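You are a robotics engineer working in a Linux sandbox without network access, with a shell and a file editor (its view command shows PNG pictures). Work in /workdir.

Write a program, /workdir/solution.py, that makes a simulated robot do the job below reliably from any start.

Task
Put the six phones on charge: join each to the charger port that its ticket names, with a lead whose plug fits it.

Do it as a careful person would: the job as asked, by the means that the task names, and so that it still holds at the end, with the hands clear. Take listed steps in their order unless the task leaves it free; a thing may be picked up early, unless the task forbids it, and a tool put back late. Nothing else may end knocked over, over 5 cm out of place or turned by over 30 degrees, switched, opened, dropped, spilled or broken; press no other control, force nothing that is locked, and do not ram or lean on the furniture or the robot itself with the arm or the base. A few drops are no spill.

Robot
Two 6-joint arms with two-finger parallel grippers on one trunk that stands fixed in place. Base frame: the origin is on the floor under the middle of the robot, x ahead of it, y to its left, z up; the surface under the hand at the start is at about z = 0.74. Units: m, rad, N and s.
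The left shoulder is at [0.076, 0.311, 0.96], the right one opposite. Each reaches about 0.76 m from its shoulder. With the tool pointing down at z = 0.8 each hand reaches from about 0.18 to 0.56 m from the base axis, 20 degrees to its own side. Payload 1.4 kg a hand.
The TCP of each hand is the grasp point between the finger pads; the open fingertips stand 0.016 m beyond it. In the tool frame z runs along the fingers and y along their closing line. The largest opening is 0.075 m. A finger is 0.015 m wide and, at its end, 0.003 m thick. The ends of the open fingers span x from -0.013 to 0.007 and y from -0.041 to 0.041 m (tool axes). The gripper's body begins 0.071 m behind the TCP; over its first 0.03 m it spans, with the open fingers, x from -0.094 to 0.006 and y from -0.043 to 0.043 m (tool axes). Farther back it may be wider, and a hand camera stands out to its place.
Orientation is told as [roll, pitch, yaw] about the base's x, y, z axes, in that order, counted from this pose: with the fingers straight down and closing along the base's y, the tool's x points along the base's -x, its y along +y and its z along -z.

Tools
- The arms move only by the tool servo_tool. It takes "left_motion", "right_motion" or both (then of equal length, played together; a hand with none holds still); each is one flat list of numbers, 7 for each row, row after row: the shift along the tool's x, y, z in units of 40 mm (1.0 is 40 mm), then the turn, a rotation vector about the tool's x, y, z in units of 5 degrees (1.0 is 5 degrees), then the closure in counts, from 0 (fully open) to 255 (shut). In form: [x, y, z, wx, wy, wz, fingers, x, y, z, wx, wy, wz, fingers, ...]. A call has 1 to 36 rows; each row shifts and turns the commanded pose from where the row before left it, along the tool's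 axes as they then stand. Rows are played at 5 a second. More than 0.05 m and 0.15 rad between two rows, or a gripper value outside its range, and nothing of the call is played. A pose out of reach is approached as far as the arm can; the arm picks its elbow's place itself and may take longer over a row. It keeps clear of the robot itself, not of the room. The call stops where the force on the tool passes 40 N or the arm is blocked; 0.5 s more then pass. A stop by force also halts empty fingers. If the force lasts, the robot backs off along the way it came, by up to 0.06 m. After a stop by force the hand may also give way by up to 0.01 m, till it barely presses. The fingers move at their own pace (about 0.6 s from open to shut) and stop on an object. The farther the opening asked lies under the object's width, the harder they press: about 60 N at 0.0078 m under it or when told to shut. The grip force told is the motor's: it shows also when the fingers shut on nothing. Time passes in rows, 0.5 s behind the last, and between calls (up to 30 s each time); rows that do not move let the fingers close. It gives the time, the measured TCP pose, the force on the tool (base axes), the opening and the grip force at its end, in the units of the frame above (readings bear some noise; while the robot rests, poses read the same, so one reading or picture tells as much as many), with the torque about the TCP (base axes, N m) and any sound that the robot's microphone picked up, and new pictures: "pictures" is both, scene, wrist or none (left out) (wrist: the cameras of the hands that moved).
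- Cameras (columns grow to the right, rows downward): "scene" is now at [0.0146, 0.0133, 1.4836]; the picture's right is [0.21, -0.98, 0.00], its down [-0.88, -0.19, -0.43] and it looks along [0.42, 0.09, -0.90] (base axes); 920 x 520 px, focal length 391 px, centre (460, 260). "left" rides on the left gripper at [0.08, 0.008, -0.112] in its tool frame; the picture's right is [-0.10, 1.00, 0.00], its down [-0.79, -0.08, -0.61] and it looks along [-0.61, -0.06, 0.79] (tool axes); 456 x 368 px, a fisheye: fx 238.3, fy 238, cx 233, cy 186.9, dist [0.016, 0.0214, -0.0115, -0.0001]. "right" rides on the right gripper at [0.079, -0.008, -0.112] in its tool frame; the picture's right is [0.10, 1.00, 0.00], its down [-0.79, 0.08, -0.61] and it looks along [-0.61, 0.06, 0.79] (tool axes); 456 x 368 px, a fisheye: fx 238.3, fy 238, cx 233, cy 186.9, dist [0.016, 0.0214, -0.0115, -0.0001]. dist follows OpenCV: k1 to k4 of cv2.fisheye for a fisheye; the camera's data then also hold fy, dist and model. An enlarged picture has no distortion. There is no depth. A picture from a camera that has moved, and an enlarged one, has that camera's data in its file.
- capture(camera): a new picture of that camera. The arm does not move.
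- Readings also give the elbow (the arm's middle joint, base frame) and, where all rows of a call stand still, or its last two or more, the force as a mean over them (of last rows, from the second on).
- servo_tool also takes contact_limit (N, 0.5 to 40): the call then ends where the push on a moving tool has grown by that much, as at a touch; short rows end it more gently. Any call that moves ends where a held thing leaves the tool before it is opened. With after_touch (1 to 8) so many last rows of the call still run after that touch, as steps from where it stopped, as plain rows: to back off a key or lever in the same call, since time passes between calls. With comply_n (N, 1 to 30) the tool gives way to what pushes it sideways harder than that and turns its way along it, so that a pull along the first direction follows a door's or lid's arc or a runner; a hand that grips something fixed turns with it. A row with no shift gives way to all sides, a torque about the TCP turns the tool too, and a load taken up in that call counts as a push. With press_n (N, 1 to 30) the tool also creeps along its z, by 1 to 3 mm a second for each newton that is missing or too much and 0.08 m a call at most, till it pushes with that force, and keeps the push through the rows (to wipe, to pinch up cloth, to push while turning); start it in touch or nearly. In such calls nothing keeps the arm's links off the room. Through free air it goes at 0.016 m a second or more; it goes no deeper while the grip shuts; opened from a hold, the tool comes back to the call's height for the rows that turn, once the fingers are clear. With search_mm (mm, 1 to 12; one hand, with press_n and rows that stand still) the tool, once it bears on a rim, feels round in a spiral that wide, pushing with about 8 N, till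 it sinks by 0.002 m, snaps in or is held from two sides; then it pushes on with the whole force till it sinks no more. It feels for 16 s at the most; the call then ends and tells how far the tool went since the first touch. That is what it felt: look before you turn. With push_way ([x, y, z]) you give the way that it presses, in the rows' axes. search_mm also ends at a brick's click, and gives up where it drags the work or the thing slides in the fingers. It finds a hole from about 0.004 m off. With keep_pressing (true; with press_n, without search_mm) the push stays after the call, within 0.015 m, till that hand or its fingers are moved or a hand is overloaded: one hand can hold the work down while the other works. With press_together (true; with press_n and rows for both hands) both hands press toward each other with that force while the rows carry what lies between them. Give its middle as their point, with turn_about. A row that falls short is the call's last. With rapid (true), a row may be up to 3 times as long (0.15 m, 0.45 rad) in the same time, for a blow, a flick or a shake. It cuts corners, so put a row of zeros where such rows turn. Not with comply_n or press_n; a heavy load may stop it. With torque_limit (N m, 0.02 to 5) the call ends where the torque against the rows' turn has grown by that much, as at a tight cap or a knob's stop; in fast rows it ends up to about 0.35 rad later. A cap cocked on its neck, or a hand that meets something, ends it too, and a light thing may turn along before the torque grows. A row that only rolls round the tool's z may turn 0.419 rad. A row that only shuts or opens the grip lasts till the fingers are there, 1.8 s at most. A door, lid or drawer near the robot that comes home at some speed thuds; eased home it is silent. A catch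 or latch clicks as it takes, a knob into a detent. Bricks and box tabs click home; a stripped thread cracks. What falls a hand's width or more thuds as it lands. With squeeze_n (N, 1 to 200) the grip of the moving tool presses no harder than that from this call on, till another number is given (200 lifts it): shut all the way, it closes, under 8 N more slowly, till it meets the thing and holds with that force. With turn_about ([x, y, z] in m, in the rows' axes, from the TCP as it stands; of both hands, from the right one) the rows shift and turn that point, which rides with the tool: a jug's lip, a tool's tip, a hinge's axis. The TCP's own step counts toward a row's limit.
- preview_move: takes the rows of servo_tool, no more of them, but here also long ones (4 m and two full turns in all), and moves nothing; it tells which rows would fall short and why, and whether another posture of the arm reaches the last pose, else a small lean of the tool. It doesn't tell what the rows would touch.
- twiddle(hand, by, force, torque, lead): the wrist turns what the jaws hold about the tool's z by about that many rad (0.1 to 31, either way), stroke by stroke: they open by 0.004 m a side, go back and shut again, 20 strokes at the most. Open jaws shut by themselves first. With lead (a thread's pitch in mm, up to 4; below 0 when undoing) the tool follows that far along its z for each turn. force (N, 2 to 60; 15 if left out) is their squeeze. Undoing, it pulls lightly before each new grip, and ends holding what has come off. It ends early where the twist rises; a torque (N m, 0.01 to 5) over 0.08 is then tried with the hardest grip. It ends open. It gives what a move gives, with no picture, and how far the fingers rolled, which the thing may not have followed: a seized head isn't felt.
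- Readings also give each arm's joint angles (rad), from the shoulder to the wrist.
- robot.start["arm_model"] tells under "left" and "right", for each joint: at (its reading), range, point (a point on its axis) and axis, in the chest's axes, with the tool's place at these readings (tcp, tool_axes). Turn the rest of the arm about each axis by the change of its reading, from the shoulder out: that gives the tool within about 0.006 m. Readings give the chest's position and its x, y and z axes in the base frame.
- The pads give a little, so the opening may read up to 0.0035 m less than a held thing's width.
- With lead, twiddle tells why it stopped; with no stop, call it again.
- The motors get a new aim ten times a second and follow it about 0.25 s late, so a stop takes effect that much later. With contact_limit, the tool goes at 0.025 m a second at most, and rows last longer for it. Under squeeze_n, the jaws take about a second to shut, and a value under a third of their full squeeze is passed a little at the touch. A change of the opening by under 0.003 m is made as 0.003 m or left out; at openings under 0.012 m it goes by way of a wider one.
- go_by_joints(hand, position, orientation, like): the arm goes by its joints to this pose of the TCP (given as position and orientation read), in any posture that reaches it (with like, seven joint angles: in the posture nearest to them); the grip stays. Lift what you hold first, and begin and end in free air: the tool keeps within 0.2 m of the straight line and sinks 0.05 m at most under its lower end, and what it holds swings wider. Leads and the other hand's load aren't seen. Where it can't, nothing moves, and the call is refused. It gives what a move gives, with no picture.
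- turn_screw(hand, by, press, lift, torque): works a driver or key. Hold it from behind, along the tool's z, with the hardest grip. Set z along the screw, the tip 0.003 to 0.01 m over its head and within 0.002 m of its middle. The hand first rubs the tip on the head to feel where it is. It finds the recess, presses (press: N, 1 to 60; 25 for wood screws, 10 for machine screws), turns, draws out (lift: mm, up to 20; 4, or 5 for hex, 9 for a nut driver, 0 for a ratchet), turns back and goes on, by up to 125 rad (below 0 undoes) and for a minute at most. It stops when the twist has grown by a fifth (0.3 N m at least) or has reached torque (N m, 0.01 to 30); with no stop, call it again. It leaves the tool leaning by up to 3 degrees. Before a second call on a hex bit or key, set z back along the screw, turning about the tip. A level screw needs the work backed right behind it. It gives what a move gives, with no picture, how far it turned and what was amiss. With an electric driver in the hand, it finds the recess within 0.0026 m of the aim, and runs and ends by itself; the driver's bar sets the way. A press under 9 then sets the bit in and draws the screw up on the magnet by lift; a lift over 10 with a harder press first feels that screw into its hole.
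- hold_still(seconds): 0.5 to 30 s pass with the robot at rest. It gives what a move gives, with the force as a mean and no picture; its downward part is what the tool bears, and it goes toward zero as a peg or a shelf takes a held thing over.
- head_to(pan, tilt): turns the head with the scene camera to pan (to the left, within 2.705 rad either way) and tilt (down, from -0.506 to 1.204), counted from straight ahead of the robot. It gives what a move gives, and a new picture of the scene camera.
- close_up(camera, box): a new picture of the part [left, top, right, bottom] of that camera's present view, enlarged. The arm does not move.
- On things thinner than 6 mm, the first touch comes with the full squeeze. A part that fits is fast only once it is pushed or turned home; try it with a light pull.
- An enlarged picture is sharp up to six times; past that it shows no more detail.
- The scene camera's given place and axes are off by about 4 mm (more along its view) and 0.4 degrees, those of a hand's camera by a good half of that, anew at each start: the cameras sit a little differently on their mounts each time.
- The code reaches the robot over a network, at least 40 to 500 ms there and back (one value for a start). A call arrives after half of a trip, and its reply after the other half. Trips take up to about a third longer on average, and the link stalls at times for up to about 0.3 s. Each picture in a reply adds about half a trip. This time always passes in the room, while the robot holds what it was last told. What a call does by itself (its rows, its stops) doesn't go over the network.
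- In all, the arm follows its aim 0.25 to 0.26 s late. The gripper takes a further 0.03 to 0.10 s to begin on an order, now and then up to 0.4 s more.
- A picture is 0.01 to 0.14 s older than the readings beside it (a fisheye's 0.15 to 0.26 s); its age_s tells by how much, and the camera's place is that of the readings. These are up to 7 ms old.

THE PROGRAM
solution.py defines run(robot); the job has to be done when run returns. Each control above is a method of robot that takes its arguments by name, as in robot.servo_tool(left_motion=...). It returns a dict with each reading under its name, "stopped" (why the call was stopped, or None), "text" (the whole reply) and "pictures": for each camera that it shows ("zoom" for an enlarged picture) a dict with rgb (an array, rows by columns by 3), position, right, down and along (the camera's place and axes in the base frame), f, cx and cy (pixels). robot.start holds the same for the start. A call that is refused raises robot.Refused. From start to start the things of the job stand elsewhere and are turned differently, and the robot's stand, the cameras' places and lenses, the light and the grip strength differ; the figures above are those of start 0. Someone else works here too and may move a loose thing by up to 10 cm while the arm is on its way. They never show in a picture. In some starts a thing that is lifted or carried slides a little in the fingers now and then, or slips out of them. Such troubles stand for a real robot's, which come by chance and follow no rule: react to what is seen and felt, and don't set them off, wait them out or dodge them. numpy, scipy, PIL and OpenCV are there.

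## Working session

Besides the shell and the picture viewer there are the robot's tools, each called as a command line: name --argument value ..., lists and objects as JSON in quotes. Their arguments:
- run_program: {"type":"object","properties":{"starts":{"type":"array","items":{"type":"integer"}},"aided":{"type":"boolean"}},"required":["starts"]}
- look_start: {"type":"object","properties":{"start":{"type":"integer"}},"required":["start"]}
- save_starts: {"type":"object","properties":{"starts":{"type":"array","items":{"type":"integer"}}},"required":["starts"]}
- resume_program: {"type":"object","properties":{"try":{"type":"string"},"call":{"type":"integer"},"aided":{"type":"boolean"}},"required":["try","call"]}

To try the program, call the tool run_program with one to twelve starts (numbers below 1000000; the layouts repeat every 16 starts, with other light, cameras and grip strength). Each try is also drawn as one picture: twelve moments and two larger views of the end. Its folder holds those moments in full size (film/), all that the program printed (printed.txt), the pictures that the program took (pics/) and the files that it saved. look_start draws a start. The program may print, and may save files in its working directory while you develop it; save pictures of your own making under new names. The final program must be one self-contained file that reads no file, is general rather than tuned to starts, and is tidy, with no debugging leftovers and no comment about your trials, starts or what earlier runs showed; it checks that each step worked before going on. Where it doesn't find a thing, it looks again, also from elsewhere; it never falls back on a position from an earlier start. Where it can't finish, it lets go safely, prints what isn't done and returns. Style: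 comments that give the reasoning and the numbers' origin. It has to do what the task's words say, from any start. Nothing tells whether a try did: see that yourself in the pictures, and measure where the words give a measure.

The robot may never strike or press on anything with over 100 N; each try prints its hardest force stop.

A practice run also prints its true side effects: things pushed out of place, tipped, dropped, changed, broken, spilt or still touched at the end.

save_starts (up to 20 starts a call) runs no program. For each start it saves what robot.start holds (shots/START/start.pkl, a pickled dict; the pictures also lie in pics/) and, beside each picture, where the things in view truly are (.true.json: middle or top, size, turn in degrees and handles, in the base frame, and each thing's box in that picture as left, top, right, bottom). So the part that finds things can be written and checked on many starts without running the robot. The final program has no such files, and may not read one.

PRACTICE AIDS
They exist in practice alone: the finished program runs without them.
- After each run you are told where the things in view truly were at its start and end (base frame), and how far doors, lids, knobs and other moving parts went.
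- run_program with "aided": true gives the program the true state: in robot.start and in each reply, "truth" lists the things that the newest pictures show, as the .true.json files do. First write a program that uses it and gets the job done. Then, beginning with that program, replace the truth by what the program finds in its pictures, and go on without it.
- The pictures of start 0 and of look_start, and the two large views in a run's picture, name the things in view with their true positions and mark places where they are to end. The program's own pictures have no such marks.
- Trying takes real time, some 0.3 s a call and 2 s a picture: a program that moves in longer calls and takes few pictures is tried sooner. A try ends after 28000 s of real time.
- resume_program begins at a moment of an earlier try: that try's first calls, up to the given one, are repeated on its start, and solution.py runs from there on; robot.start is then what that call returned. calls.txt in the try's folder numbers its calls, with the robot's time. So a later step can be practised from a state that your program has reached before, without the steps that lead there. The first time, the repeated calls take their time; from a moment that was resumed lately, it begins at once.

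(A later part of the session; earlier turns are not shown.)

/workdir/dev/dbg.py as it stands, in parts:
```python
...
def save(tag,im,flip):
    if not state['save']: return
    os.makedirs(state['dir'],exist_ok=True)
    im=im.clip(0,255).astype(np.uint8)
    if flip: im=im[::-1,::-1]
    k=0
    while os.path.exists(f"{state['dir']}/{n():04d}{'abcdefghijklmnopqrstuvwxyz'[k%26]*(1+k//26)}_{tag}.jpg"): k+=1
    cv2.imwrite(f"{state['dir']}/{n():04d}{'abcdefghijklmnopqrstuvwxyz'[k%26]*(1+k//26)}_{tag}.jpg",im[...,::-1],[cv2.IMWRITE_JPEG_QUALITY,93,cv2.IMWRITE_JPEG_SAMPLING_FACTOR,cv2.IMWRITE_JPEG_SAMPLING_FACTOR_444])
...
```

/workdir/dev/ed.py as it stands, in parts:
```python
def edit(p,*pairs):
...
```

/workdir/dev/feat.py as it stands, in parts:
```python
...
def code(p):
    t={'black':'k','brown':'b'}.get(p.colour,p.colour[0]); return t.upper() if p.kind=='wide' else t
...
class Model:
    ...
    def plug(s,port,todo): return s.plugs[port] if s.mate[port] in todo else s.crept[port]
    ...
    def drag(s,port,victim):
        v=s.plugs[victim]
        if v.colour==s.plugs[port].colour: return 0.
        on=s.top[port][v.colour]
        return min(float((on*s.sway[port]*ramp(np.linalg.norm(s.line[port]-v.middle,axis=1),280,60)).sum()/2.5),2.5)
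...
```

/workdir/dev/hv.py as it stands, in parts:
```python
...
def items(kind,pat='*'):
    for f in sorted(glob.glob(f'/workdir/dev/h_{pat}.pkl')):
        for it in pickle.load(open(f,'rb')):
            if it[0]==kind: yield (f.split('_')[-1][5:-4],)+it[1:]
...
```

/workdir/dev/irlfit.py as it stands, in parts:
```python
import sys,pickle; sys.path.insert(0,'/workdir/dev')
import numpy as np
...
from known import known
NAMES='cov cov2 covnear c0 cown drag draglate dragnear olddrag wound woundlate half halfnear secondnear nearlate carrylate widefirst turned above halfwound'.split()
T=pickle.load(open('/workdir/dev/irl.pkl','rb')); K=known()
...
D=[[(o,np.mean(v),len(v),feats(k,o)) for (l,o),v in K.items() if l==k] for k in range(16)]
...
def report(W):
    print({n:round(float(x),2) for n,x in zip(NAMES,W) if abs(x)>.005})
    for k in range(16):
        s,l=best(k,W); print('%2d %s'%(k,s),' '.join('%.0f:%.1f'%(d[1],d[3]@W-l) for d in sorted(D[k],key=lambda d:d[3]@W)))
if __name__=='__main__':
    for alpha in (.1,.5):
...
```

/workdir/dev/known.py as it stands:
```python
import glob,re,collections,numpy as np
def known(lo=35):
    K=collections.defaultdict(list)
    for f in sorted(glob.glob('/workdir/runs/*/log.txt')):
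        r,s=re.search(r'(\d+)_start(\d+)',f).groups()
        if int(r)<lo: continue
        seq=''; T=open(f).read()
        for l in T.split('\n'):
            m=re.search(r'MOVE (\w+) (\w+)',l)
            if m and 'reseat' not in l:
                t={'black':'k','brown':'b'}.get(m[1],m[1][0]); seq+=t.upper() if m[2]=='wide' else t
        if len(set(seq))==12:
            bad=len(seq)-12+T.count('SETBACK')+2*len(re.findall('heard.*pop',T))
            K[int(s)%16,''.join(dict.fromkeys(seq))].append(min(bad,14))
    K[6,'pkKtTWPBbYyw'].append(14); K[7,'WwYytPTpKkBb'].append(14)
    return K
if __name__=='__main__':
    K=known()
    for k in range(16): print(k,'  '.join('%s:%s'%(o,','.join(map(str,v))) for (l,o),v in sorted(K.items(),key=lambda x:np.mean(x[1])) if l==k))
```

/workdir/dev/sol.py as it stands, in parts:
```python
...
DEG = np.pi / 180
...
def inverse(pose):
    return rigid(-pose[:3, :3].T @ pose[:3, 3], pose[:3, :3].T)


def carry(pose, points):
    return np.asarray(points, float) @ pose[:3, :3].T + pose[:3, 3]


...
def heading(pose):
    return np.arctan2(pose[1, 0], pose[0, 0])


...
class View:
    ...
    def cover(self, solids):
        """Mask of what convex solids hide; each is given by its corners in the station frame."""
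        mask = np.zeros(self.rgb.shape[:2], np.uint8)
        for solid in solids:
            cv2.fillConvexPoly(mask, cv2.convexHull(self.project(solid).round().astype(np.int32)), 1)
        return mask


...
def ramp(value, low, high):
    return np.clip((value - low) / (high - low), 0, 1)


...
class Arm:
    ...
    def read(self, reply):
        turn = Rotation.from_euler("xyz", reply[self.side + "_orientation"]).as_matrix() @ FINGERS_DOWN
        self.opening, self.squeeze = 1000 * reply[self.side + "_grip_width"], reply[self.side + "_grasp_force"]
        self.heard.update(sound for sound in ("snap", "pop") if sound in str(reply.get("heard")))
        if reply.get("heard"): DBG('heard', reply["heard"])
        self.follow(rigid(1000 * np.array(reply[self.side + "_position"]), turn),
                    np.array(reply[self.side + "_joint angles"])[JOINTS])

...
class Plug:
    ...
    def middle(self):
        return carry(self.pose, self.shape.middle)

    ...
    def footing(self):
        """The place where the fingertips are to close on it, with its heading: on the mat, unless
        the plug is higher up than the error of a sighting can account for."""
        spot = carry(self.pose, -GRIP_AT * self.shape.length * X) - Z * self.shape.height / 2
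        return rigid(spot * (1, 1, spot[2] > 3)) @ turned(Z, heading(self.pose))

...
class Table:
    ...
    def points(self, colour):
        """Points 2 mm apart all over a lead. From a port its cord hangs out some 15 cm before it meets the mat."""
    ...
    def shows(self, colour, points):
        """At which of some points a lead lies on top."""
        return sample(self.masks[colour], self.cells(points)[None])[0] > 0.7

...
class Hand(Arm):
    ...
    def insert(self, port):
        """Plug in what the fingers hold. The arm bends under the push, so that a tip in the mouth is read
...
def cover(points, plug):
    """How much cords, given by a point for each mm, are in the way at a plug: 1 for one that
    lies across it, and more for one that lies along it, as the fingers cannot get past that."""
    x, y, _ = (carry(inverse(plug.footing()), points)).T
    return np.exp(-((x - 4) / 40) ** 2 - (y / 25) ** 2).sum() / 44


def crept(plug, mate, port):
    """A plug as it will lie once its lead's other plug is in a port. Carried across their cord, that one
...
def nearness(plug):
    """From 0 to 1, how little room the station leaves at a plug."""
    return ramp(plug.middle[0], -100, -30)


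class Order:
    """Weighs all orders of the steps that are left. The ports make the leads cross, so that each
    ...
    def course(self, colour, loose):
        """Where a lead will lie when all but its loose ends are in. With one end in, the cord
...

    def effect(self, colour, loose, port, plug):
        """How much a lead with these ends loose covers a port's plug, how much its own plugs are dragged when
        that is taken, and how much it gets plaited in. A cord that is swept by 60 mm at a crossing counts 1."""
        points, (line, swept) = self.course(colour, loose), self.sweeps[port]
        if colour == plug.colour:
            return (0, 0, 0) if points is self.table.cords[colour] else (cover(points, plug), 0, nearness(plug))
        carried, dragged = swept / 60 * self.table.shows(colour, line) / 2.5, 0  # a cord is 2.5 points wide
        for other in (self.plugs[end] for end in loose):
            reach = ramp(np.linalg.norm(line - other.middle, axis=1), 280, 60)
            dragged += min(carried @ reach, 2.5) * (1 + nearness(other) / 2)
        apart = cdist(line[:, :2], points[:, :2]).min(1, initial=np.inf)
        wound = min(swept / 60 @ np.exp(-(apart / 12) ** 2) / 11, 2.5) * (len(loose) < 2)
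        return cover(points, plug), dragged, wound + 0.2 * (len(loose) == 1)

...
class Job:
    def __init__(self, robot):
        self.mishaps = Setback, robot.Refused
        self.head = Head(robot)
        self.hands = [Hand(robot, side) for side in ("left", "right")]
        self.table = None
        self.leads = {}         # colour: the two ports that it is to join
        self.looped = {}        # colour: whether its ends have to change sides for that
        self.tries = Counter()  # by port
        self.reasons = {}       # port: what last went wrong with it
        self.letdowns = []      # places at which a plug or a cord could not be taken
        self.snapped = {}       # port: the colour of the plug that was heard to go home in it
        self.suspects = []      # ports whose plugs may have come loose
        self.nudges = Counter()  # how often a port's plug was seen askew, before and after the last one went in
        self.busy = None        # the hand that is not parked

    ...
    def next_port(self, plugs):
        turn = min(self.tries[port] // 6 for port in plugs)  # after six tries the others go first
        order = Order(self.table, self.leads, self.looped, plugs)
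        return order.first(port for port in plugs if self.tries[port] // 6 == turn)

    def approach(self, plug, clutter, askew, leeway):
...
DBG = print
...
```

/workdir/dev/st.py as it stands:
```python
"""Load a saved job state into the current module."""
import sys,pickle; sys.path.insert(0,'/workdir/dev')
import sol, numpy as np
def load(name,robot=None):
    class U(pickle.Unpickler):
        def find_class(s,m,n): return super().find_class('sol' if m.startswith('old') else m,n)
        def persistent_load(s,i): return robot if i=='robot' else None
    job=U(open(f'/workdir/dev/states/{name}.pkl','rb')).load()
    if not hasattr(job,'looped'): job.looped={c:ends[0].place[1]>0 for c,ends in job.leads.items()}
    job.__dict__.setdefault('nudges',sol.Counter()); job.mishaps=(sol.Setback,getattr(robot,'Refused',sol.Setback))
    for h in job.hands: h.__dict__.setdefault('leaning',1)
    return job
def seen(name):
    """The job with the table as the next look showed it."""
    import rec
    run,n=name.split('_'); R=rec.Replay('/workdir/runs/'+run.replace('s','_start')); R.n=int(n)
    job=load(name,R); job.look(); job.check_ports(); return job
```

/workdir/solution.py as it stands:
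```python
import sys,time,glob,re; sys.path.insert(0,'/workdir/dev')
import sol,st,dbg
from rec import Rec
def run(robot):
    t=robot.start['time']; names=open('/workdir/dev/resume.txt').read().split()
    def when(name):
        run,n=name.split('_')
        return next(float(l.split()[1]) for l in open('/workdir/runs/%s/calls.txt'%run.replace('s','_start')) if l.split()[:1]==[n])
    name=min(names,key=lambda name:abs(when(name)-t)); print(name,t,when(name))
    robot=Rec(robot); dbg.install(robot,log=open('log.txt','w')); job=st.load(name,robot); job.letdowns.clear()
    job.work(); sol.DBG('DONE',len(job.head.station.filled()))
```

```bash
cd /workdir; cat > /tmp/q.py <<'E'
import sys; sys.path.insert(0,'/workdir/dev')
from irlfit import *
np.set_printoptions(precision=1,suppress=True,linewidth=200)
def steps(k,order,cols='cov drag dragnear olddrag wound secondnear above'.split()):
    codes,F=T[k]; m=4095; R=[]
    for c in order: j=codes.index(c); R.append(F[m,j,[NAMES.index(n) for n in cols]]); m&=~(1<<j)
    print(k,'          '+'    '.join(order))
    for n,r in zip(cols,np.array(R).T): print('%-10s'%n,' '.join('%4.1f'%x if x>.05 else '   .' for x in r))
steps(9,'pWBwPyYbtKkT'); steps(9,'ybwpWBPYKktT'); steps(1,'wWPptkTKYbyB'); steps(1,'wWPptTBYybKk'); steps(14,'wPpWybYBTtKk'); steps(14,'tPTpwWByYbKk')
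E
python3 /tmp/q.py; python3 dev/series.py 061s329 0 800 4
```

```text
9           p    W    B    w    P    y    Y    b    t    K    k    T
cov           .    .    .    .  0.4    .  0.1  0.7  0.1    .    .  0.8
drag          .  0.9  2.0  1.2    .    .    .    .    .    .  2.5    .
dragnear      .  0.4  0.1  0.3    .    .    .    .    .    .    .    .
olddrag       .  0.6  0.3  0.4    .    .    .    .    .    .  0.5    .
wound         .    .    .    .  0.7    .    .  2.5    .  2.5    .    .
secondnear    .    .    .  0.1  0.5    .  0.8  0.3    .    .  0.8  0.2
above         .    .    .    .    .    .    .    .    .    .    .    .
9           y    b    w    p    W    B    P    Y    K    k    t    T
cov         0.2    .    .    .    .  0.1  0.4  0.8  0.1  0.3  1.0  0.8
drag          .  0.5  1.0    .  0.5    .    .    .    .  5.0    .    .
dragnear      .    .  0.6    .  0.3    .    .    .    .    .    .    .
olddrag       .    .  0.6    .  0.4    .    .    .    .  1.0    .    .
wound         .    .    .    .    .  2.5    .  0.3    .    .    .    .
secondnear    .    .    .    .    .  0.6  0.5  0.8    .  0.8    .  0.2
above         .    .    .    .    .    .    .    .    .    .    .    .
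1           w    W    P    p    t    k    T    K    Y    b    y    B
cov           .    .  0.2  0.3  0.2    .  0.1  0.8    .  0.1  0.3  0.6
drag          .  0.6    .    .    .  1.6  0.4    .    .  1.1  0.1    .
dragnear      .  0.4    .    .    .    .    .    .    .  0.2    .    .
olddrag       .  0.4    .    .    .  0.4  0.1    .    .  0.4    .    .
wound         .    .    .    .    .    .  2.1    .    .    .    .  2.4
secondnear    .  0.1    .  0.9    .    .    .    .    .    .  0.2    .
above         .    .    .    .    .    .    .    .    .    .    .    .
1           w    W    P    p    t    T    B    Y    y    b    K    k
cov           .    .  0.2  0.3  0.2  0.3  0.5    .    .  0.6  0.3  1.4
drag          .  0.6    .    .    .  0.8    .    .  0.1    .    .    .
dragnear      .  0.4    .    .    .    .    .    .    .    .    .    .
olddrag       .  0.4    .    .    .  0.2    .    .    .    .    .    .
wound         .    .    .    .    .    .    .    .    .  2.3    .  0.8
secondnear    .  0.1    .  0.9    .    .    .    .  0.2    .    .    .
above         .    .    .    .    .    .    .    .    .    .    .    .
14           w    P    p    W    y    b    Y    B    T    t    K    k
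cov         0.1    .    .  1.1    .  0.1  0.5  0.5  0.1  0.2    .  0.3
drag          .    .    .    .    .    .    .    .    .  1.5    .    .
dragnear      .    .    .    .    .    .    .    .    .    .    .    .
olddrag       .    .    .    .    .    .    .    .    .  0.2    .    .
wound         .    .    .  0.1    .    .  2.5  2.5    .    .    .    .
secondnear    .    .  0.8    .    .    .    .  0.1    .    .    .    .
above         .    .    .    .    .    .    .    .    .    .    .    .
14           t    P    T    p    w    W    B    y    Y    b    K    k
cov           .    .    .    .  0.5  1.1  0.4    .  0.2  1.0    .  0.3
drag        1.5    .    .    .    .    .    .    .    .    .    .    .
dragnear      .    .    .    .    .    .    .    .    .    .    .    .
olddrag     0.2    .    .    .    .    .    .    .    .    .    .    .
wound         .    .    .    .    .  0.1    .    .    .  2.5    .    .
secondnear    .    .    .  0.8    .    .    .    .    .  0.2    .    .
above         .    .    .    .    .    .    .    .    .    .    .    .
```

View /workdir/v/a.png

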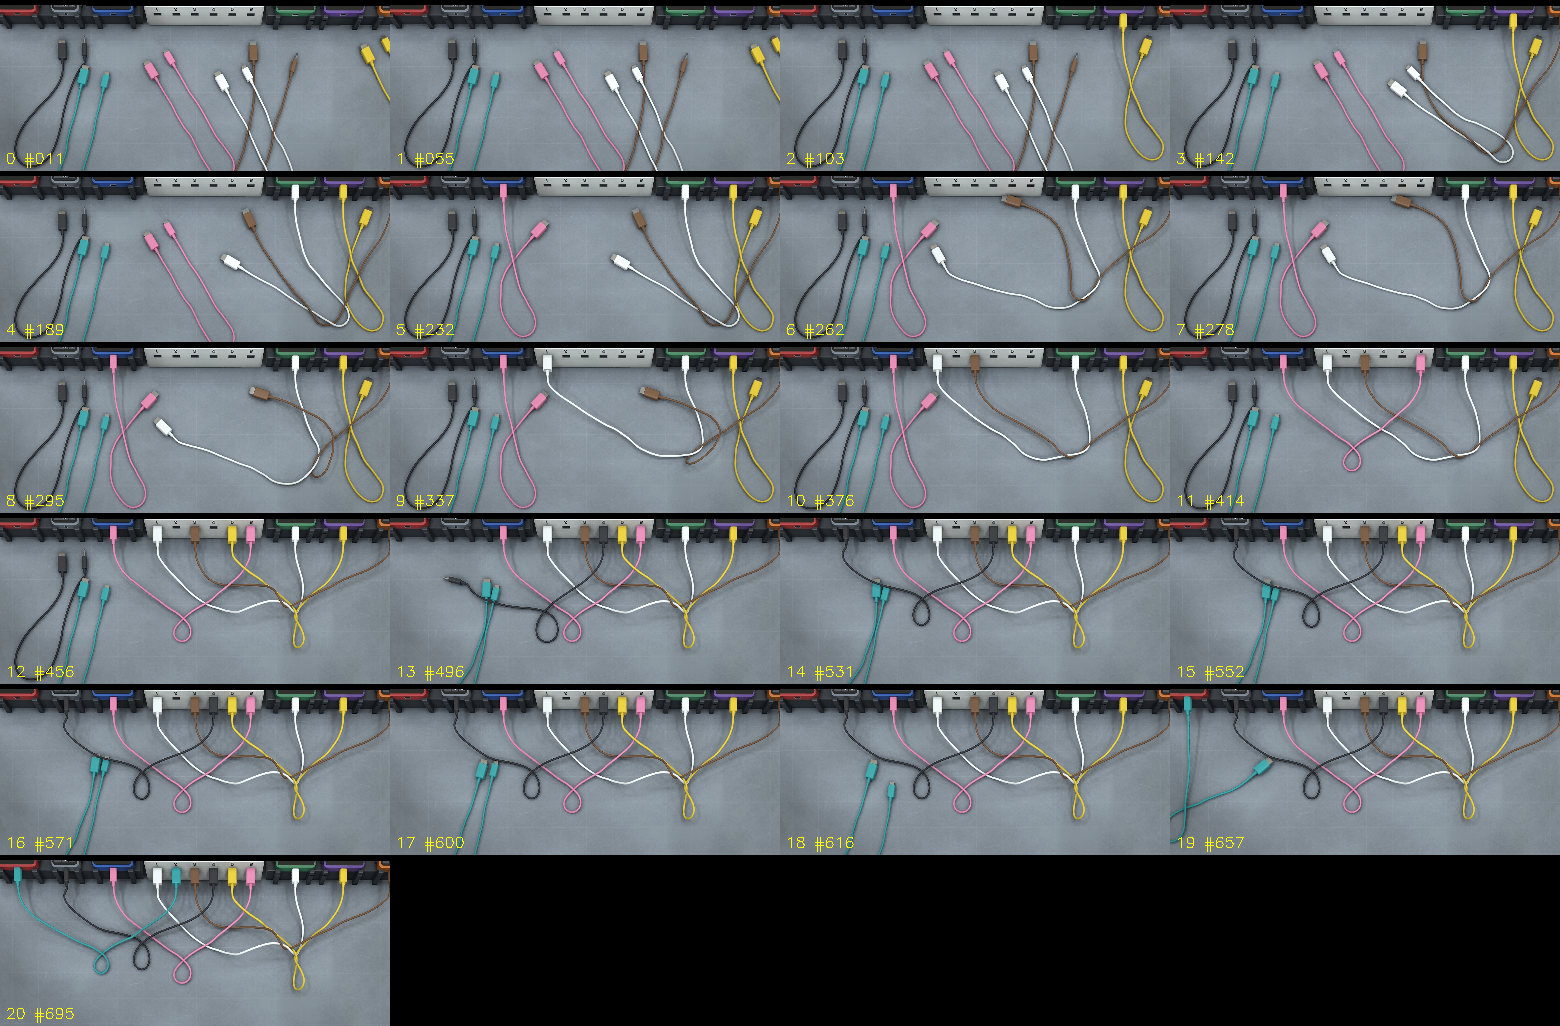

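```bash
cd /workdir; cat > dev/irl.py <<'E'
"""Feature tables for all subsets, per layout."""
import sys,pickle; sys.path.insert(0,'/workdir/dev')
from sol import *
import st
from feat import code
NAMES='cov cov2 covnear c0 cown drag draglate dragnear olddrag wound woundlate half halfnear secondnear nearlate carrylate widefirst turned above halfwound matedrag clasp broad broadnear cross second'.split()
def broad(points,plug):
    x,y,_=carry(inverse(plug.footing()),points).T
    return np.exp(-((x-4)/60)**2-(y/60)**2).sum()/106
def table(job):
    plugs=job.plugs; o=Order(job.table,job.leads,job.looped,plugs); ports=list(plugs); t=job.table
    way={p:abs(plugs[p].middle[1]-p.place[1]) for p in ports}
    def lies(colour,port): line,swept=o.sweeps[port]; return min((swept/60*t.shows(colour,line)/2.5).sum(),1)
    @cache
    def eff(colour,loose,port,plug):
        pts,(line,swept)=o.course(colour,loose),o.sweeps[port]; now=pts is t.cords[colour]; r=np.zeros(14); first=plug is plugs[port]
        if colour==plug.colour:
            if not now: r[2]=cover(pts,plug); r[3]=nearness(plug)
            return r
        r[1 if now else 0]=cover(pts,plug); r[12]=broad(pts,plug)*(not now)
        top=t.shows(colour,line); carried=swept/60*top/2.5
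        ml=o.sweeps[o.mates[port]][0]; mc=t.shows(colour,ml)/2.5*ramp(way[port],100,250)*first
        for other in (plugs[e] for e in loose):
            d=min(carried@ramp(np.linalg.norm(line-other.middle,axis=1),280,60),2.5); r[4]+=d; r[5]+=d*nearness(other)
            r[6]+=ramp(top[:75].sum()/2,0,3)*(.5+nearness(other))
            r[10]+=min(mc@ramp(np.linalg.norm(ml-other.middle,axis=1),280,60),2.5)
        apart=cdist(line[:,:2],pts[:,:2]).min(1,initial=np.inf)
        r[7]=min(swept/60@np.exp(-(apart/12)**2)/11,2.5)*(len(loose)<2)
        if len(loose)==1:
            r[8]=1; r[9]=sum(nearness(plugs[e]) for e in loose); (done,)=set(job.leads[colour])-loose
            r[11]=lies(plug.colour,done)*way[port]/150
        lo,hi=sorted((plug.middle[1],port.place[1]))
        r[13]=sum(lo<e.place[1]<hi for e in job.leads[colour] if e not in loose)
        return r
    F=np.zeros((4096,12,len(NAMES)),np.float32)
    for m in range(1,4096):
        todo=frozenset(p for k,p in enumerate(ports) if m>>k&1); late=1-len(todo)/12
        for k,port in enumerate(ports):
            if not m>>k&1: continue
            first=o.mates[port] in todo; plug=plugs[port] if first else o.crept[port]; n=nearness(plug)
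            E=np.array([eff(c,todo&set(e),port,plug) for c,e in job.leads.items()]); cp,c0,cown,sn,drag,dn,od,wound,half,hn,md,cl,br,cr=E.sum(0); cov=cp+c0+cown
            F[m,k]=[cov,cov*cov,cov*(1+cov)/2*n,c0,cown,drag,drag*late,dn,od,wound,wound*late,half,hn,sn,n*late,way[port]/200*late,first and plug.kind=='wide',ramp(abs(heading(plug.pose))/DEG,40,90),bool(o.above[port]-todo),E[:,7]@E[:,8],md,cl,br,br*n,cr,0]
    return ''.join(code(plugs[p]) for p in ports),F
if __name__=='__main__':
    pickle.dump([table(st.load('first%d'%k)) for k in range(16)],open('/workdir/dev/irl.pkl','wb'))
E
python3 dev/irl.py; sed -i "s/above halfwound'.split()/above halfwound matedrag clasp broad broadnear cross second'.split()/" dev/irlfit.py; python3 dev/irlfit.py
cat > dev/irlsearch.py <<'E'
import sys; sys.path.insert(0,'/workdir/dev')
from irlfit import *
def opt(F,w):
    C=np.where(IN,F@w,np.inf); L=np.zeros(4096,np.float32)
    for ms in LEV[1:]: L[ms]=(C[ms]+L[NEXT[ms]]).min(1)
    return L[4095]
def search(names,seed,iters=1500,w0=None):
    use=[NAMES.index(n) for n in names]; rng=np.random.default_rng(seed); Fs=[np.ascontiguousarray(T[k][1][...,use+[NAMES.index('above')]]) for k in range(16)]
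    fs=[np.array([d[3][use+[NAMES.index('above')]] for d in D[k]]) for k in range(16)]; bads=[np.array([(d[1]*d[2]+.3*3)/(d[2]+.3) for d in D[k]]) for k in range(16)]
    scale=np.mean([f[:,:-1].std(0) for f in fs if len(f)>2],0)
    def score(w):
        w=np.r_[w/(w@scale)*5,10].astype(np.float32); s=0
        for k in range(16):
            g=fs[k]@w-opt(Fs[k],w); p=np.exp(-g/.4); p0=np.exp(-.6/.4)
            s+=(p@bads[k]+p0*5)/(p.sum()+p0)+.15*g.min()
        return s/16,w
    w=rng.random(len(use))/scale if w0 is None else np.array(w0,float); b,W=score(w)
    for i in range(iters):
        v=np.maximum(W[:-1]*np.exp(rng.normal(size=len(use))*.4*(rng.random(len(use))<.3))+rng.normal(size=len(use))*.15/scale*(rng.random(len(use))<.2),0)
        s,V=score(v)
        if s<b+.03*(1-i/iters)*rng.random(): b,W=s,V
    full=np.zeros(len(NAMES)); full[use+[NAMES.index('above')]]=W
    return b,full
if __name__=='__main__':
    names=[n for n in NAMES if n not in ('above','second','widefirst')]
    b,W=search(names,int(sys.argv[1]),2000); print('score',b); report(W)
E
(OMP_NUM_THREADS=1 python3 dev/irlsearch.py 1 > /tmp/s1.txt &) ; time OMP_NUM_THREADS=1 python3 dev/irlsearch.py 2; sleep 5; cat /tmp/s1.txt
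```

```text
0.1 83.14808542103965
{'cov2': 0.13, 'c0': 1.09, 'drag': 1.69, 'wound': 0.29, 'woundlate': 0.26, 'half': 0.51, 'halfnear': 0.2, 'secondnear': 2.72, 'nearlate': 2.52, 'widefirst': 0.13, 'above': 5.0, 'matedrag': 0.56, 'clasp': 0.85, 'broad': 2.13, 'cross': 1.0}
 0 pWbBYywPKtTk 1:6.3 0:6.7
 1 pWwPBYybtTkK 5:1.3 0:7.4 1:8.0 9:9.7
 2 wpWPKTtkbBYy 0:0.6
 3 wpPWkKtTbBYy 2:2.8 0:3.4 0:4.4 1:5.8 8:7.7 1:12.6 5:14.5 7:14.9 3:15.1 2:23.2
 4 tpPKTkWBwYby 2:0.2 3:1.7 14:1.9
 5 wtpWPTBYbykK 1:3.5 5:5.1 14:14.6
 6 tPTpWbBwkKYy 0:4.8 2:10.4 6:10.6 2:10.9 14:13.2 14:15.0 14:15.6
 7 WwTPptybBYkK 2:4.4 0:4.9 1:5.6 1:6.1 8:9.3 1:10.9 14:11.4 0:11.7 10:13.3 4:14.5 7:15.1 13:15.3 14:15.8 14:15.8 14:16.1 4:16.2 14:18.9
 8 bwPpWBYyKTtk 0:3.3 0:5.6
 9 pybwWBYPKtTk 0:5.6 1:8.4 3:8.5 12:11.5 14:12.5
10 wpPWYybBKtTk 0:1.7 7:1.9 0:2.4 1:10.7
11 wWPtpTbBYykK 0:2.9 0:5.8 1:14.0
12 tpPTwWbByYkK 4:1.7 5:3.3 6:3.9 4:4.5
13 tTyYpPbWBwKk 0:1.4 0:1.5 3:1.5 0:2.6
14 wpWPbByYtTkK 4:3.6 0:7.0 5:7.6 3:7.8 14:8.5
15 wPpWKtTkBYby 3:3.4 2:5.4 1:5.5 9:5.6 8:6.1 0:7.9
0.5 154.96486657893738
{'cov2': 0.33, 'c0': 0.78, 'drag': 1.42, 'dragnear': 0.36, 'wound': 0.18, 'woundlate': 0.43, 'half': 0.55, 'halfnear': 0.29, 'secondnear': 2.02, 'nearlate': 2.73, 'carrylate': 0.23, 'widefirst': -0.16, 'above': 5.76, 'matedrag': 0.55, 'clasp': 0.71, 'broad': 2.36, 'cross': 0.5}
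 0 WBbYywpPKtTk 1:4.2 0:4.9
 1 pWwPBYybtTKk 5:0.8 0:6.6 1:7.3 9:9.7
 2 wpWPKTtkBYby 0:1.5
 3 wPpWktTKBybY 0:2.3 2:2.7 0:3.7 1:4.5 8:5.5 5:13.3 1:14.0 3:14.1 7:14.4 2:22.7
 4 TtPpKkWBwYby 2:0.5 3:1.5 14:1.6
 5 tpWwPTBYbyKk 1:2.7 5:3.5 14:16.2
 6 tPTpkKWBwYby 0:3.9 6:8.0 2:9.0 2:10.3 14:11.5 14:13.6 14:14.3
 7 WwTPptBYybKk 2:3.5 0:3.6 1:4.7 1:5.9 8:7.8 1:9.0 14:9.6 0:11.0 10:11.3 13:12.5 7:12.6 4:13.2 14:13.9 4:14.2 14:15.0 14:15.5 14:17.7
 8 pWBbwPYyTktK 0:0.7 0:6.0
 9 pWBwPYybKtTk 0:4.7 1:8.0 3:8.2 12:11.0 14:12.2
10 wPpWYybBKTtk 0:2.0 7:2.5 0:3.3 1:12.0
11 WwPpBbYyTktK 0:1.7 0:5.0 1:16.5
12 PtpTwWBbyYkK 4:0.8 5:2.1 6:2.8 4:3.4
13 TtpPWBybwYKk 0:0.7 0:1.1 3:1.1 0:3.5
14 wPWTtpBYbyKk 4:3.7 0:6.6 3:6.7 5:7.6 14:7.8
15 wPpWKtTkBYby 3:3.3 2:4.4 8:4.9 1:5.2 9:6.2 0:6.9
score 3.1654214823826083
{'cov': 0.41, 'cov2': 0.35, 'covnear': 0.46, 'c0': 0.18, 'cown': 7.4, 'drag': 0.93, 'wound': 0.21, 'woundlate': 0.04, 'half': 0.06, 'halfnear': 0.05, 'secondnear': 1.71, 'above': 10.0, 'halfwound': 0.29, 'matedrag': 0.83, 'broadnear': 0.66, 'cross': 0.21}
 0 pWBYwbyPKtTk 0:0.8 1:1.1
 1 wPWtpTBYybKk 5:0.5 9:4.6 0:5.6 1:5.6
 2 pWwPbYByTktK 0:1.1
 3 wPTktpWKBYyb 0:0.2 0:0.5 1:0.8 8:1.2 2:1.3 5:7.3 3:7.5 7:7.6 2:10.9 1:14.2
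 4 tpPKTkWBwYby 2:0.0 3:1.7 14:1.7
 5 tpWBwPTYybkK 1:-0.0 5:1.1 14:8.2
 6 ktPTpWKBwYby 0:0.8 14:3.3 2:4.2 6:5.0 14:5.6 2:7.4 14:8.1
 7 WwTPtpBYybKk 0:0.1 8:2.5 1:3.4 1:3.6 14:4.3 10:4.4 4:5.9 14:6.2 4:6.3 7:7.7 13:7.8 14:7.9 14:7.9 2:8.3 1:9.3 14:11.0 0:14.2
 8 pWBwPYybTktK 0:-0.0 0:5.0
 9 pWBwYybPtTKk 0:3.4 1:4.8 3:4.9 14:7.7 12:7.8
10 wpPWYybBKTtk 0:0.1 0:0.7 7:1.3 1:9.1
11 WBwYybPtpTkK 0:0.5 0:1.1 1:10.4
12 tpPkTKWwBYyb 5:0.2 4:0.4 4:3.0 6:3.7
13 PTtWpBybwYKk 0:0.5 3:1.1 0:1.2 0:2.8
14 tPTWpwKkBYby 4:3.1 0:3.9 5:3.9 3:4.0 14:4.3
15 wPpWBYbyKtTk 3:0.6 2:1.5 8:1.7 0:2.1 9:2.9 1:10.1
score 3.279206613794785
{'cov': 0.19, 'cov2': 0.41, 'covnear': 0.9, 'c0': 0.82, 'cown': 2.29, 'drag': 0.81, 'wound': 0.16, 'half': 0.1, 'secondnear': 1.05, 'turned': 2.26, 'above': 10.0, 'halfwound': 0.58, 'matedrag': 0.8, 'clasp': 0.21, 'broad': 0.31, 'broadnear': 0.12, 'cross': 0.07}
 0 WBYywbPpTkKt 1:0.6 0:0.9
 1 WwPtpTKkBYyb 5:0.2 0:3.6 1:3.7 9:4.8
 2 wpWPTktKBYby 0:2.8
 3 TktwPpWKBYyb 0:0.2 1:1.5 8:1.8 0:2.0 2:2.9 5:8.9 3:9.2 7:9.4 1:11.5 2:13.4
 4 tPpKTkWBwYby 2:0.0 3:2.0 14:2.2
 5 tpWBwPTYybKk 1:-0.0 5:1.6 14:9.1
 6 btpWBwPkTKYy 0:1.0 14:3.3 2:4.6 6:4.9 14:5.8 2:9.0 14:9.2
 7 WwTPpktKBYyb 0:0.2 8:2.0 1:3.5 1:3.9 10:4.1 14:4.2 4:5.2 4:5.6 2:5.8 1:6.6 14:6.7 14:6.9 14:7.8 14:8.2 7:8.2 13:8.3 0:12.2
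 8 pWBwPYybTktK 0:-0.0 0:5.1
 9 pWBwYybPtTKk 0:3.0 3:4.4 1:4.4 12:6.5 14:8.5
10 wpPWYyKTtkbB 0:0.1 0:1.1 7:1.3 1:10.0
11 WBwbPpTktKYy 0:0.4 0:0.9 1:11.3
12 PtpTWwbBYykK 4:0.0 5:0.1 4:1.8 6:3.0
13 PTtWpBybwYKk 0:0.7 3:1.7 0:1.7 0:2.9
14 PtTWpwKkBYby 4:2.1 5:3.8 3:3.8 0:3.8 14:4.0
15 wPWpBYbyKtTk 3:0.9 2:1.7 8:1.9 0:2.5 9:4.3 1:6.2
real	0m26.629s
user	0m26.264s
sys	0m0.108s
```

```bash
cd /workdir; cat > /tmp/q.py <<'E'
import sys; sys.path.insert(0,'/workdir/dev')
from irlsearch import *
names='cov cov2 covnear cown drag matedrag wound halfwound half secondnear broad broadnear nearlate clasp'.split()
Ws=[]
for seed in range(int(sys.argv[1]),int(sys.argv[1])+4):
    b,W=search(names,seed,1500); print('%.2f'%b,{n:round(float(x),2) for n,x in zip(NAMES,W) if abs(x)>.005}); Ws.append(W)
np.save('/tmp/W%s.npy'%sys.argv[1],Ws)
E
(OMP_NUM_THREADS=1 python3 /tmp/q.py 10 > /tmp/s1.txt &) ; OMP_NUM_THREADS=1 python3 /tmp/q.py 20; sleep 5; cat /tmp/s1.txt; python3 -c "
import sys; sys.path.insert(0,'/workdir/dev')
from irlfit import *
report(np.vstack([np.load('/tmp/W10.npy'),np.load('/tmp/W20.npy')]).mean(0))"
```

```text
3.21 {'cov': 0.36, 'cov2': 0.27, 'covnear': 0.45, 'cown': 9.9, 'drag': 0.87, 'wound': 0.33, 'half': 0.12, 'secondnear': 0.93, 'above': 10.0, 'halfwound': 0.34, 'matedrag': 0.47, 'broad': 0.2, 'broadnear': 0.29}
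3.17 {'cov2': 0.43, 'covnear': 0.68, 'cown': 12.76, 'drag': 0.81, 'wound': 0.24, 'half': 0.06, 'secondnear': 0.87, 'nearlate': 0.06, 'above': 10.0, 'halfwound': 0.42, 'matedrag': 0.51, 'broad': 0.24, 'broadnear': 0.07}
3.19 {'cov': 0.2, 'cov2': 0.38, 'covnear': 1.11, 'cown': 9.56, 'drag': 0.72, 'wound': 0.17, 'half': 0.11, 'secondnear': 0.59, 'above': 10.0, 'halfwound': 0.41, 'matedrag': 0.69, 'broad': 0.25, 'broadnear': 0.26}
3.17 {'cov2': 0.42, 'covnear': 0.91, 'cown': 9.87, 'drag': 0.68, 'wound': 0.25, 'half': 0.09, 'secondnear': 1.19, 'above': 10.0, 'halfwound': 0.45, 'matedrag': 0.6, 'clasp': 0.1, 'broad': 0.29, 'broadnear': 0.19}
3.16 {'cov2': 0.4, 'covnear': 0.94, 'cown': 13.63, 'drag': 0.68, 'wound': 0.25, 'half': 0.05, 'secondnear': 0.85, 'above': 10.0, 'halfwound': 0.47, 'matedrag': 0.48, 'clasp': 0.16, 'broad': 0.17}
3.16 {'cov': 0.07, 'cov2': 0.41, 'covnear': 0.81, 'cown': 13.08, 'drag': 0.74, 'wound': 0.25, 'half': 0.05, 'secondnear': 1.01, 'above': 10.0, 'halfwound': 0.45, 'matedrag': 0.46, 'clasp': 0.23, 'broad': 0.14}
3.19 {'cov2': 0.5, 'covnear': 0.99, 'cown': 13.49, 'drag': 0.68, 'wound': 0.1, 'half': 0.03, 'secondnear': 0.65, 'above': 10.0, 'halfwound': 0.74, 'matedrag': 0.55, 'broad': 0.09}
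3.23 {'cov': 0.47, 'cov2': 0.22, 'covnear': 0.06, 'cown': 6.83, 'drag': 0.87, 'wound': 0.35, 'half': 0.13, 'secondnear': 2.71, 'above': 10.0, 'halfwound': 0.38, 'matedrag': 0.64, 'broad': 0.33, 'broadnear': 0.32}
{'cov': 0.14, 'cov2': 0.38, 'covnear': 0.74, 'cown': 11.14, 'drag': 0.76, 'wound': 0.24, 'half': 0.08, 'secondnear': 1.1, 'nearlate': 0.01, 'above': 10.0, 'halfwound': 0.46, 'matedrag': 0.55, 'clasp': 0.06, 'broad': 0.21, 'broadnear': 0.14}
 0 WBYywbPpTkKt 0:0.5 1:0.6
 1 WwPptTKkBYyb 5:0.1 9:3.8 0:7.5 1:7.5
 2 pWwPTktKBYby 0:1.6
 3 TktwPpWKBYyb 0:0.2 0:0.7 1:1.0 8:1.4 2:1.7 5:7.5 3:7.6 7:8.0 2:11.5 1:17.0
 4 tpPKTkWBwYby 2:0.0 3:1.3 14:1.5
 5 tpWBwPTYybKk 1:-0.0 5:0.6 14:7.9
 6 ktpWBwPTKYby 0:0.8 14:3.9 2:4.7 6:5.3 14:5.6 2:7.2 14:9.0
 7 WwTPktpKBYyb 0:0.1 8:1.9 1:2.8 1:3.5 14:3.6 10:3.7 4:5.0 14:5.2 4:5.2 14:7.1 14:7.1 7:7.5 13:7.5 2:11.6 1:12.0 14:13.3 0:16.6
 8 pWBwPYybTktK 0:-0.0 0:4.9
 9 pWBwYybPTtKk 0:4.2 1:5.1 3:5.1 12:6.1 14:7.1
10 wpPWYyTKtkbB 0:0.0 0:1.0 7:1.0 1:8.6
11 WBwbPpTktKYy 0:0.6 0:1.0 1:9.1
12 PtpTWwBYybkK 4:0.1 5:0.1 6:3.3 4:3.9
13 tPTWpBybwYKk 0:0.4 0:1.3 3:1.3 0:2.5
14 PtTWpwKkBYby 3:3.1 4:3.7 0:5.1 5:5.1 14:5.2
15 wpWPBYbyKtTk 3:0.6 2:0.9 8:1.2 0:1.7 9:3.1 1:12.8
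```

```bash
cd /workdir; cat > /tmp/e2.py <<'E'
import sys; sys.path.insert(0,'/workdir/dev')
from ed import edit
s=open('/workdir/src/h_order.py').read()
a=s.index('    def effect(self')
s=s[:a]+'''    def drag(self, colour, loose, line, swept):
        """How much a lead's loose plugs are dragged where it lies on a cord that is swept along. 60 mm count 1."""
        carried = swept / 60 * self.table.shows(colour, line) / 2.5  # a cord is 2.5 points wide
        return sum(min(carried @ ramp(np.linalg.norm(line - self.plugs[end].middle, axis=1), 280, 60), 2.5)
                   for end in loose)

    def effect(self, colour, loose, port, plug):
        """How much a lead with these ends loose covers a port's plug, and what else speaks against taking that."""
        points, (line, swept) = self.course(colour, loose), self.sweeps[port]
        if colour == plug.colour:  # the loop of its own cord is shed least easily
            return (0, 0) if points is self.table.cords[colour] else (0, 12 * cover(points, plug) + 1.4 * nearness(plug))
        harm = self.drag(colour, loose, line, swept)
        if plug is self.plugs[port] and port in self.mates:  # on a long way it takes the lead's other leg along
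            way = abs(plug.middle[1] - port.place[1])
            harm += 0.7 * self.drag(colour, loose, self.sweeps[self.mates[port]][0], 60 * ramp(way, 100, 250))
        # Swept against a lead that is fast, the cord hooks round it, and then drags it by its loose end.
        apart = cdist(line[:, :2], points[:, :2]).min(1, initial=np.inf)
        hooked = min(swept / 60 @ np.exp(-(apart / 12) ** 2) / 11, 2.5)
        return cover(points, plug), harm + (0.3 * hooked, 0.9 * hooked + 0.1, 0)[len(loose)]

    def trouble(self, port, todo):
        """Plugs near the station count most, as there is least room, and none at all under another plug."""
        plug = self.crept[port] if port in self.mates and self.mates[port] not in todo else self.plugs[port]
        effects = [self.effect(colour, todo & set(ends), port, plug) for colour, ends in self.leads.items()]
        covered, harm = np.sum(effects, 0)
        return covered * (1 + covered) / 2 * (1 + nearness(plug)) + harm + 10 * bool(self.above[port] - todo)

    def least(self, todo):
        return min((self.trouble(port, todo) + self.least(todo - {port}) for port in todo), default=0)

    def cost(self, steps):
        return sum(self.trouble(port, frozenset(steps[k:])) for k, port in enumerate(steps))

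    def best(self, beginnings):
        """The best order that begins with one of these ports. Of equal ones, that which puts its trouble off."""
        steps, todo = [], frozenset(self.plugs)
        while todo:
            steps.append(min(todo if steps else beginnings,
                             key=lambda port: 1.01 * self.trouble(port, todo) + self.least(todo - {port})))
            todo -= {steps[-1]}
        return steps
'''
open('/workdir/src/h_order.py','w').write(s)
edit('i_job.py',
('''        turn = min(self.tries[port] // 6 for port in plugs)  # after six tries the others go first
        order = Order(self.table, self.leads, self.looped, plugs)
        return order.first(port for port in plugs if self.tries[port] // 6 == turn)
''','''        """Keep to the plan, unless the leads have come to lie so that another one is clearly better."""
        turn = min(self.tries[port] // 6 for port in plugs)  # after six tries the others go first
        due = [port for port in plugs if self.tries[port] // 6 == turn]
        order = Order(self.table, self.leads, self.looped, plugs)
        kept, best = [port for port in self.plan if port in plugs], order.best(due)
        DBG('plan', ''.join({'black': 'kK', 'brown': 'bB'}.get(plugs[p].colour, plugs[p].colour[0] + plugs[p].colour[0].upper())[p.kind == 'wide'] for p in best), '%.1f' % order.cost(best), 'kept %.1f' % order.cost(kept))
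        if len(kept) < len(best) or kept[0] not in due or order.cost(kept) > order.cost(best) + 2:
            self.plan = kept = best
        return kept[0]
'''),
('''        self.tries = Counter()  # by port
''','''        self.plan = []          # the ports in the order in which they are to be filled
        self.tries = Counter()  # by port
'''))
E
python3 /tmp/e2.py; python3 dev/build.py; sed -i "s/job.__dict__.setdefault('nudges',sol.Counter());/job.__dict__.setdefault('nudges',sol.Counter()); job.__dict__.setdefault('plan',[]);/" dev/st.py; cat > dev/order4.py <<'E'
import sys,time; sys.path.insert(0,'/workdir/dev')
from sol import *
import st
from feat import code
from known import known
if __name__=='__main__':
  K=known()
  for k in range(16):
    job=st.load('first%d'%k); o=Order(job.table,job.leads,job.looped,job.plugs); b=o.best(job.plugs); by={code(p):port for port,p in job.plugs.items()}; c=o.cost(b)
    gaps=sorted((o.cost([by[x] for x in od])-c,od,v) for (l,od),v in K.items() if l==k)
    print('%2d'%k,''.join(code(job.plugs[p]) for p in b),'%4.1f |'%c,'  '.join('%s %.1f:%s'%(od,g,','.join(map(str,v))) for g,od,v in gaps[:3]))
E
python3 dev/order4.py
```

```text
 0 WBYywbPpKtTk 10.3 | WBYywbPpKTtk 0.7:1  pWBYywbPTKkt 0.9:0,0
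 1 WwPpYBybtTKk  8.4 | wWPptTBYybKk 0.3:5  tTPpWwYybBKk 5.2:9  wWYbyBPptkTK 7.6:1,1,1,0,1
 2 pWwPTktKBYby  6.2 | wPpWKtTkbBYy 2.5:0,0
 3 TktwPpWKBYyb 10.5 | TkwtPpWKBYyb 0.2:0  TktwpPBWKYyb 0.9:1  TktpWBwbPKYy 1.2:0
 4 tpPKTkWBwYby  7.1 | PtpKTkWBwYby 0.0:2,2,2  tTPpWBwYbyKk 2.1:3  PtTpKkWBwYby 2.2:14
 5 tpWBwPTYybKk  6.9 | tpWBwPTYybKk 0.0:1,1,1,1  WBwYybPtpTKk 0.9:4,2,7,9,5  TtkKPpwWYybB 10.4:14
 6 bpWBwktPTKYy 13.0 | ktTpWBwPKYby 1.1:0  TpWBwPYybkKt 4.4:14  pWBbwTkKtPYy 5.6:1,4,1
 7 WwkTPtpKBYyb 15.3 | WwBYybkTPtpK -0.0:0  wWYyTkPtpKbB 2.3:8  WwbBYyTktPpK 4.3:1
 8 pWBwPYybTktK  8.4 | pWBwPYybTktK 0.0:0,0,0  PpwWbBkKtTYy 6.7:0
 9 pWBwYybPTtKk 15.3 | pWBwPyYbtKkT 4.9:0,0,0  pWybBwPYtKkT 6.1:3  pWybBwYPtKkT 6.1:1
10 wpPWKTtkYybB 10.7 | wPpWKtTkYybB 0.0:0,0  wpPWKtkTYybB 1.4:0  wpPWKkYybBtT 1.7:7
11 WBwbPpktTKYy  8.9 | WBwbYyPpTKkt 0.7:0,0  BwWbPpTKktYy 1.2:0,0,0  BbwWKktTYyPp 12.6:1
12 PtpkKTWwbBYy 10.5 | PtpkTKWwbBYy -0.0:5  PtpTWwkKbBYy 0.2:3,5,4,4,4,4  PpTtwWBbYykK 4.3:6
13 PTtWpBybwYKk 14.0 | PtpTWBybwYKk 0.9:0  tPpTybWBwYKk 2.0:0  PtpTWybBwYKk 2.0:2,2,4
14 PWpwBYbytTKk  5.3 | wWpPtTYybBkK 4.0:3  tPTpwWByYbKk 4.5:4  wPpWybYBTtKk 5.8:0,0,0
15 PWpwBYbyKtTk  6.6 | wpWPBYbyKtkT 1.0:3  wpWPBYbyKTtk 1.4:2  wpPWBYbyTKkt 2.0:3,0,14,13
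```

```bash
cd /workdir; cp -r src src_065; cp dev/wrapper.py solution.py; cat dev/wrapper.py
```

```text
import sys,time; sys.path.insert(0,'/workdir/dev')
import sol
from rec import Rec
import dbg
def run(robot):
    robot=Rec(robot); dbg.install(robot,log=open('log.txt','w')); t0=time.time()
    sol.run(robot)
    print('T %.0f'%(time.time()-t0))
```

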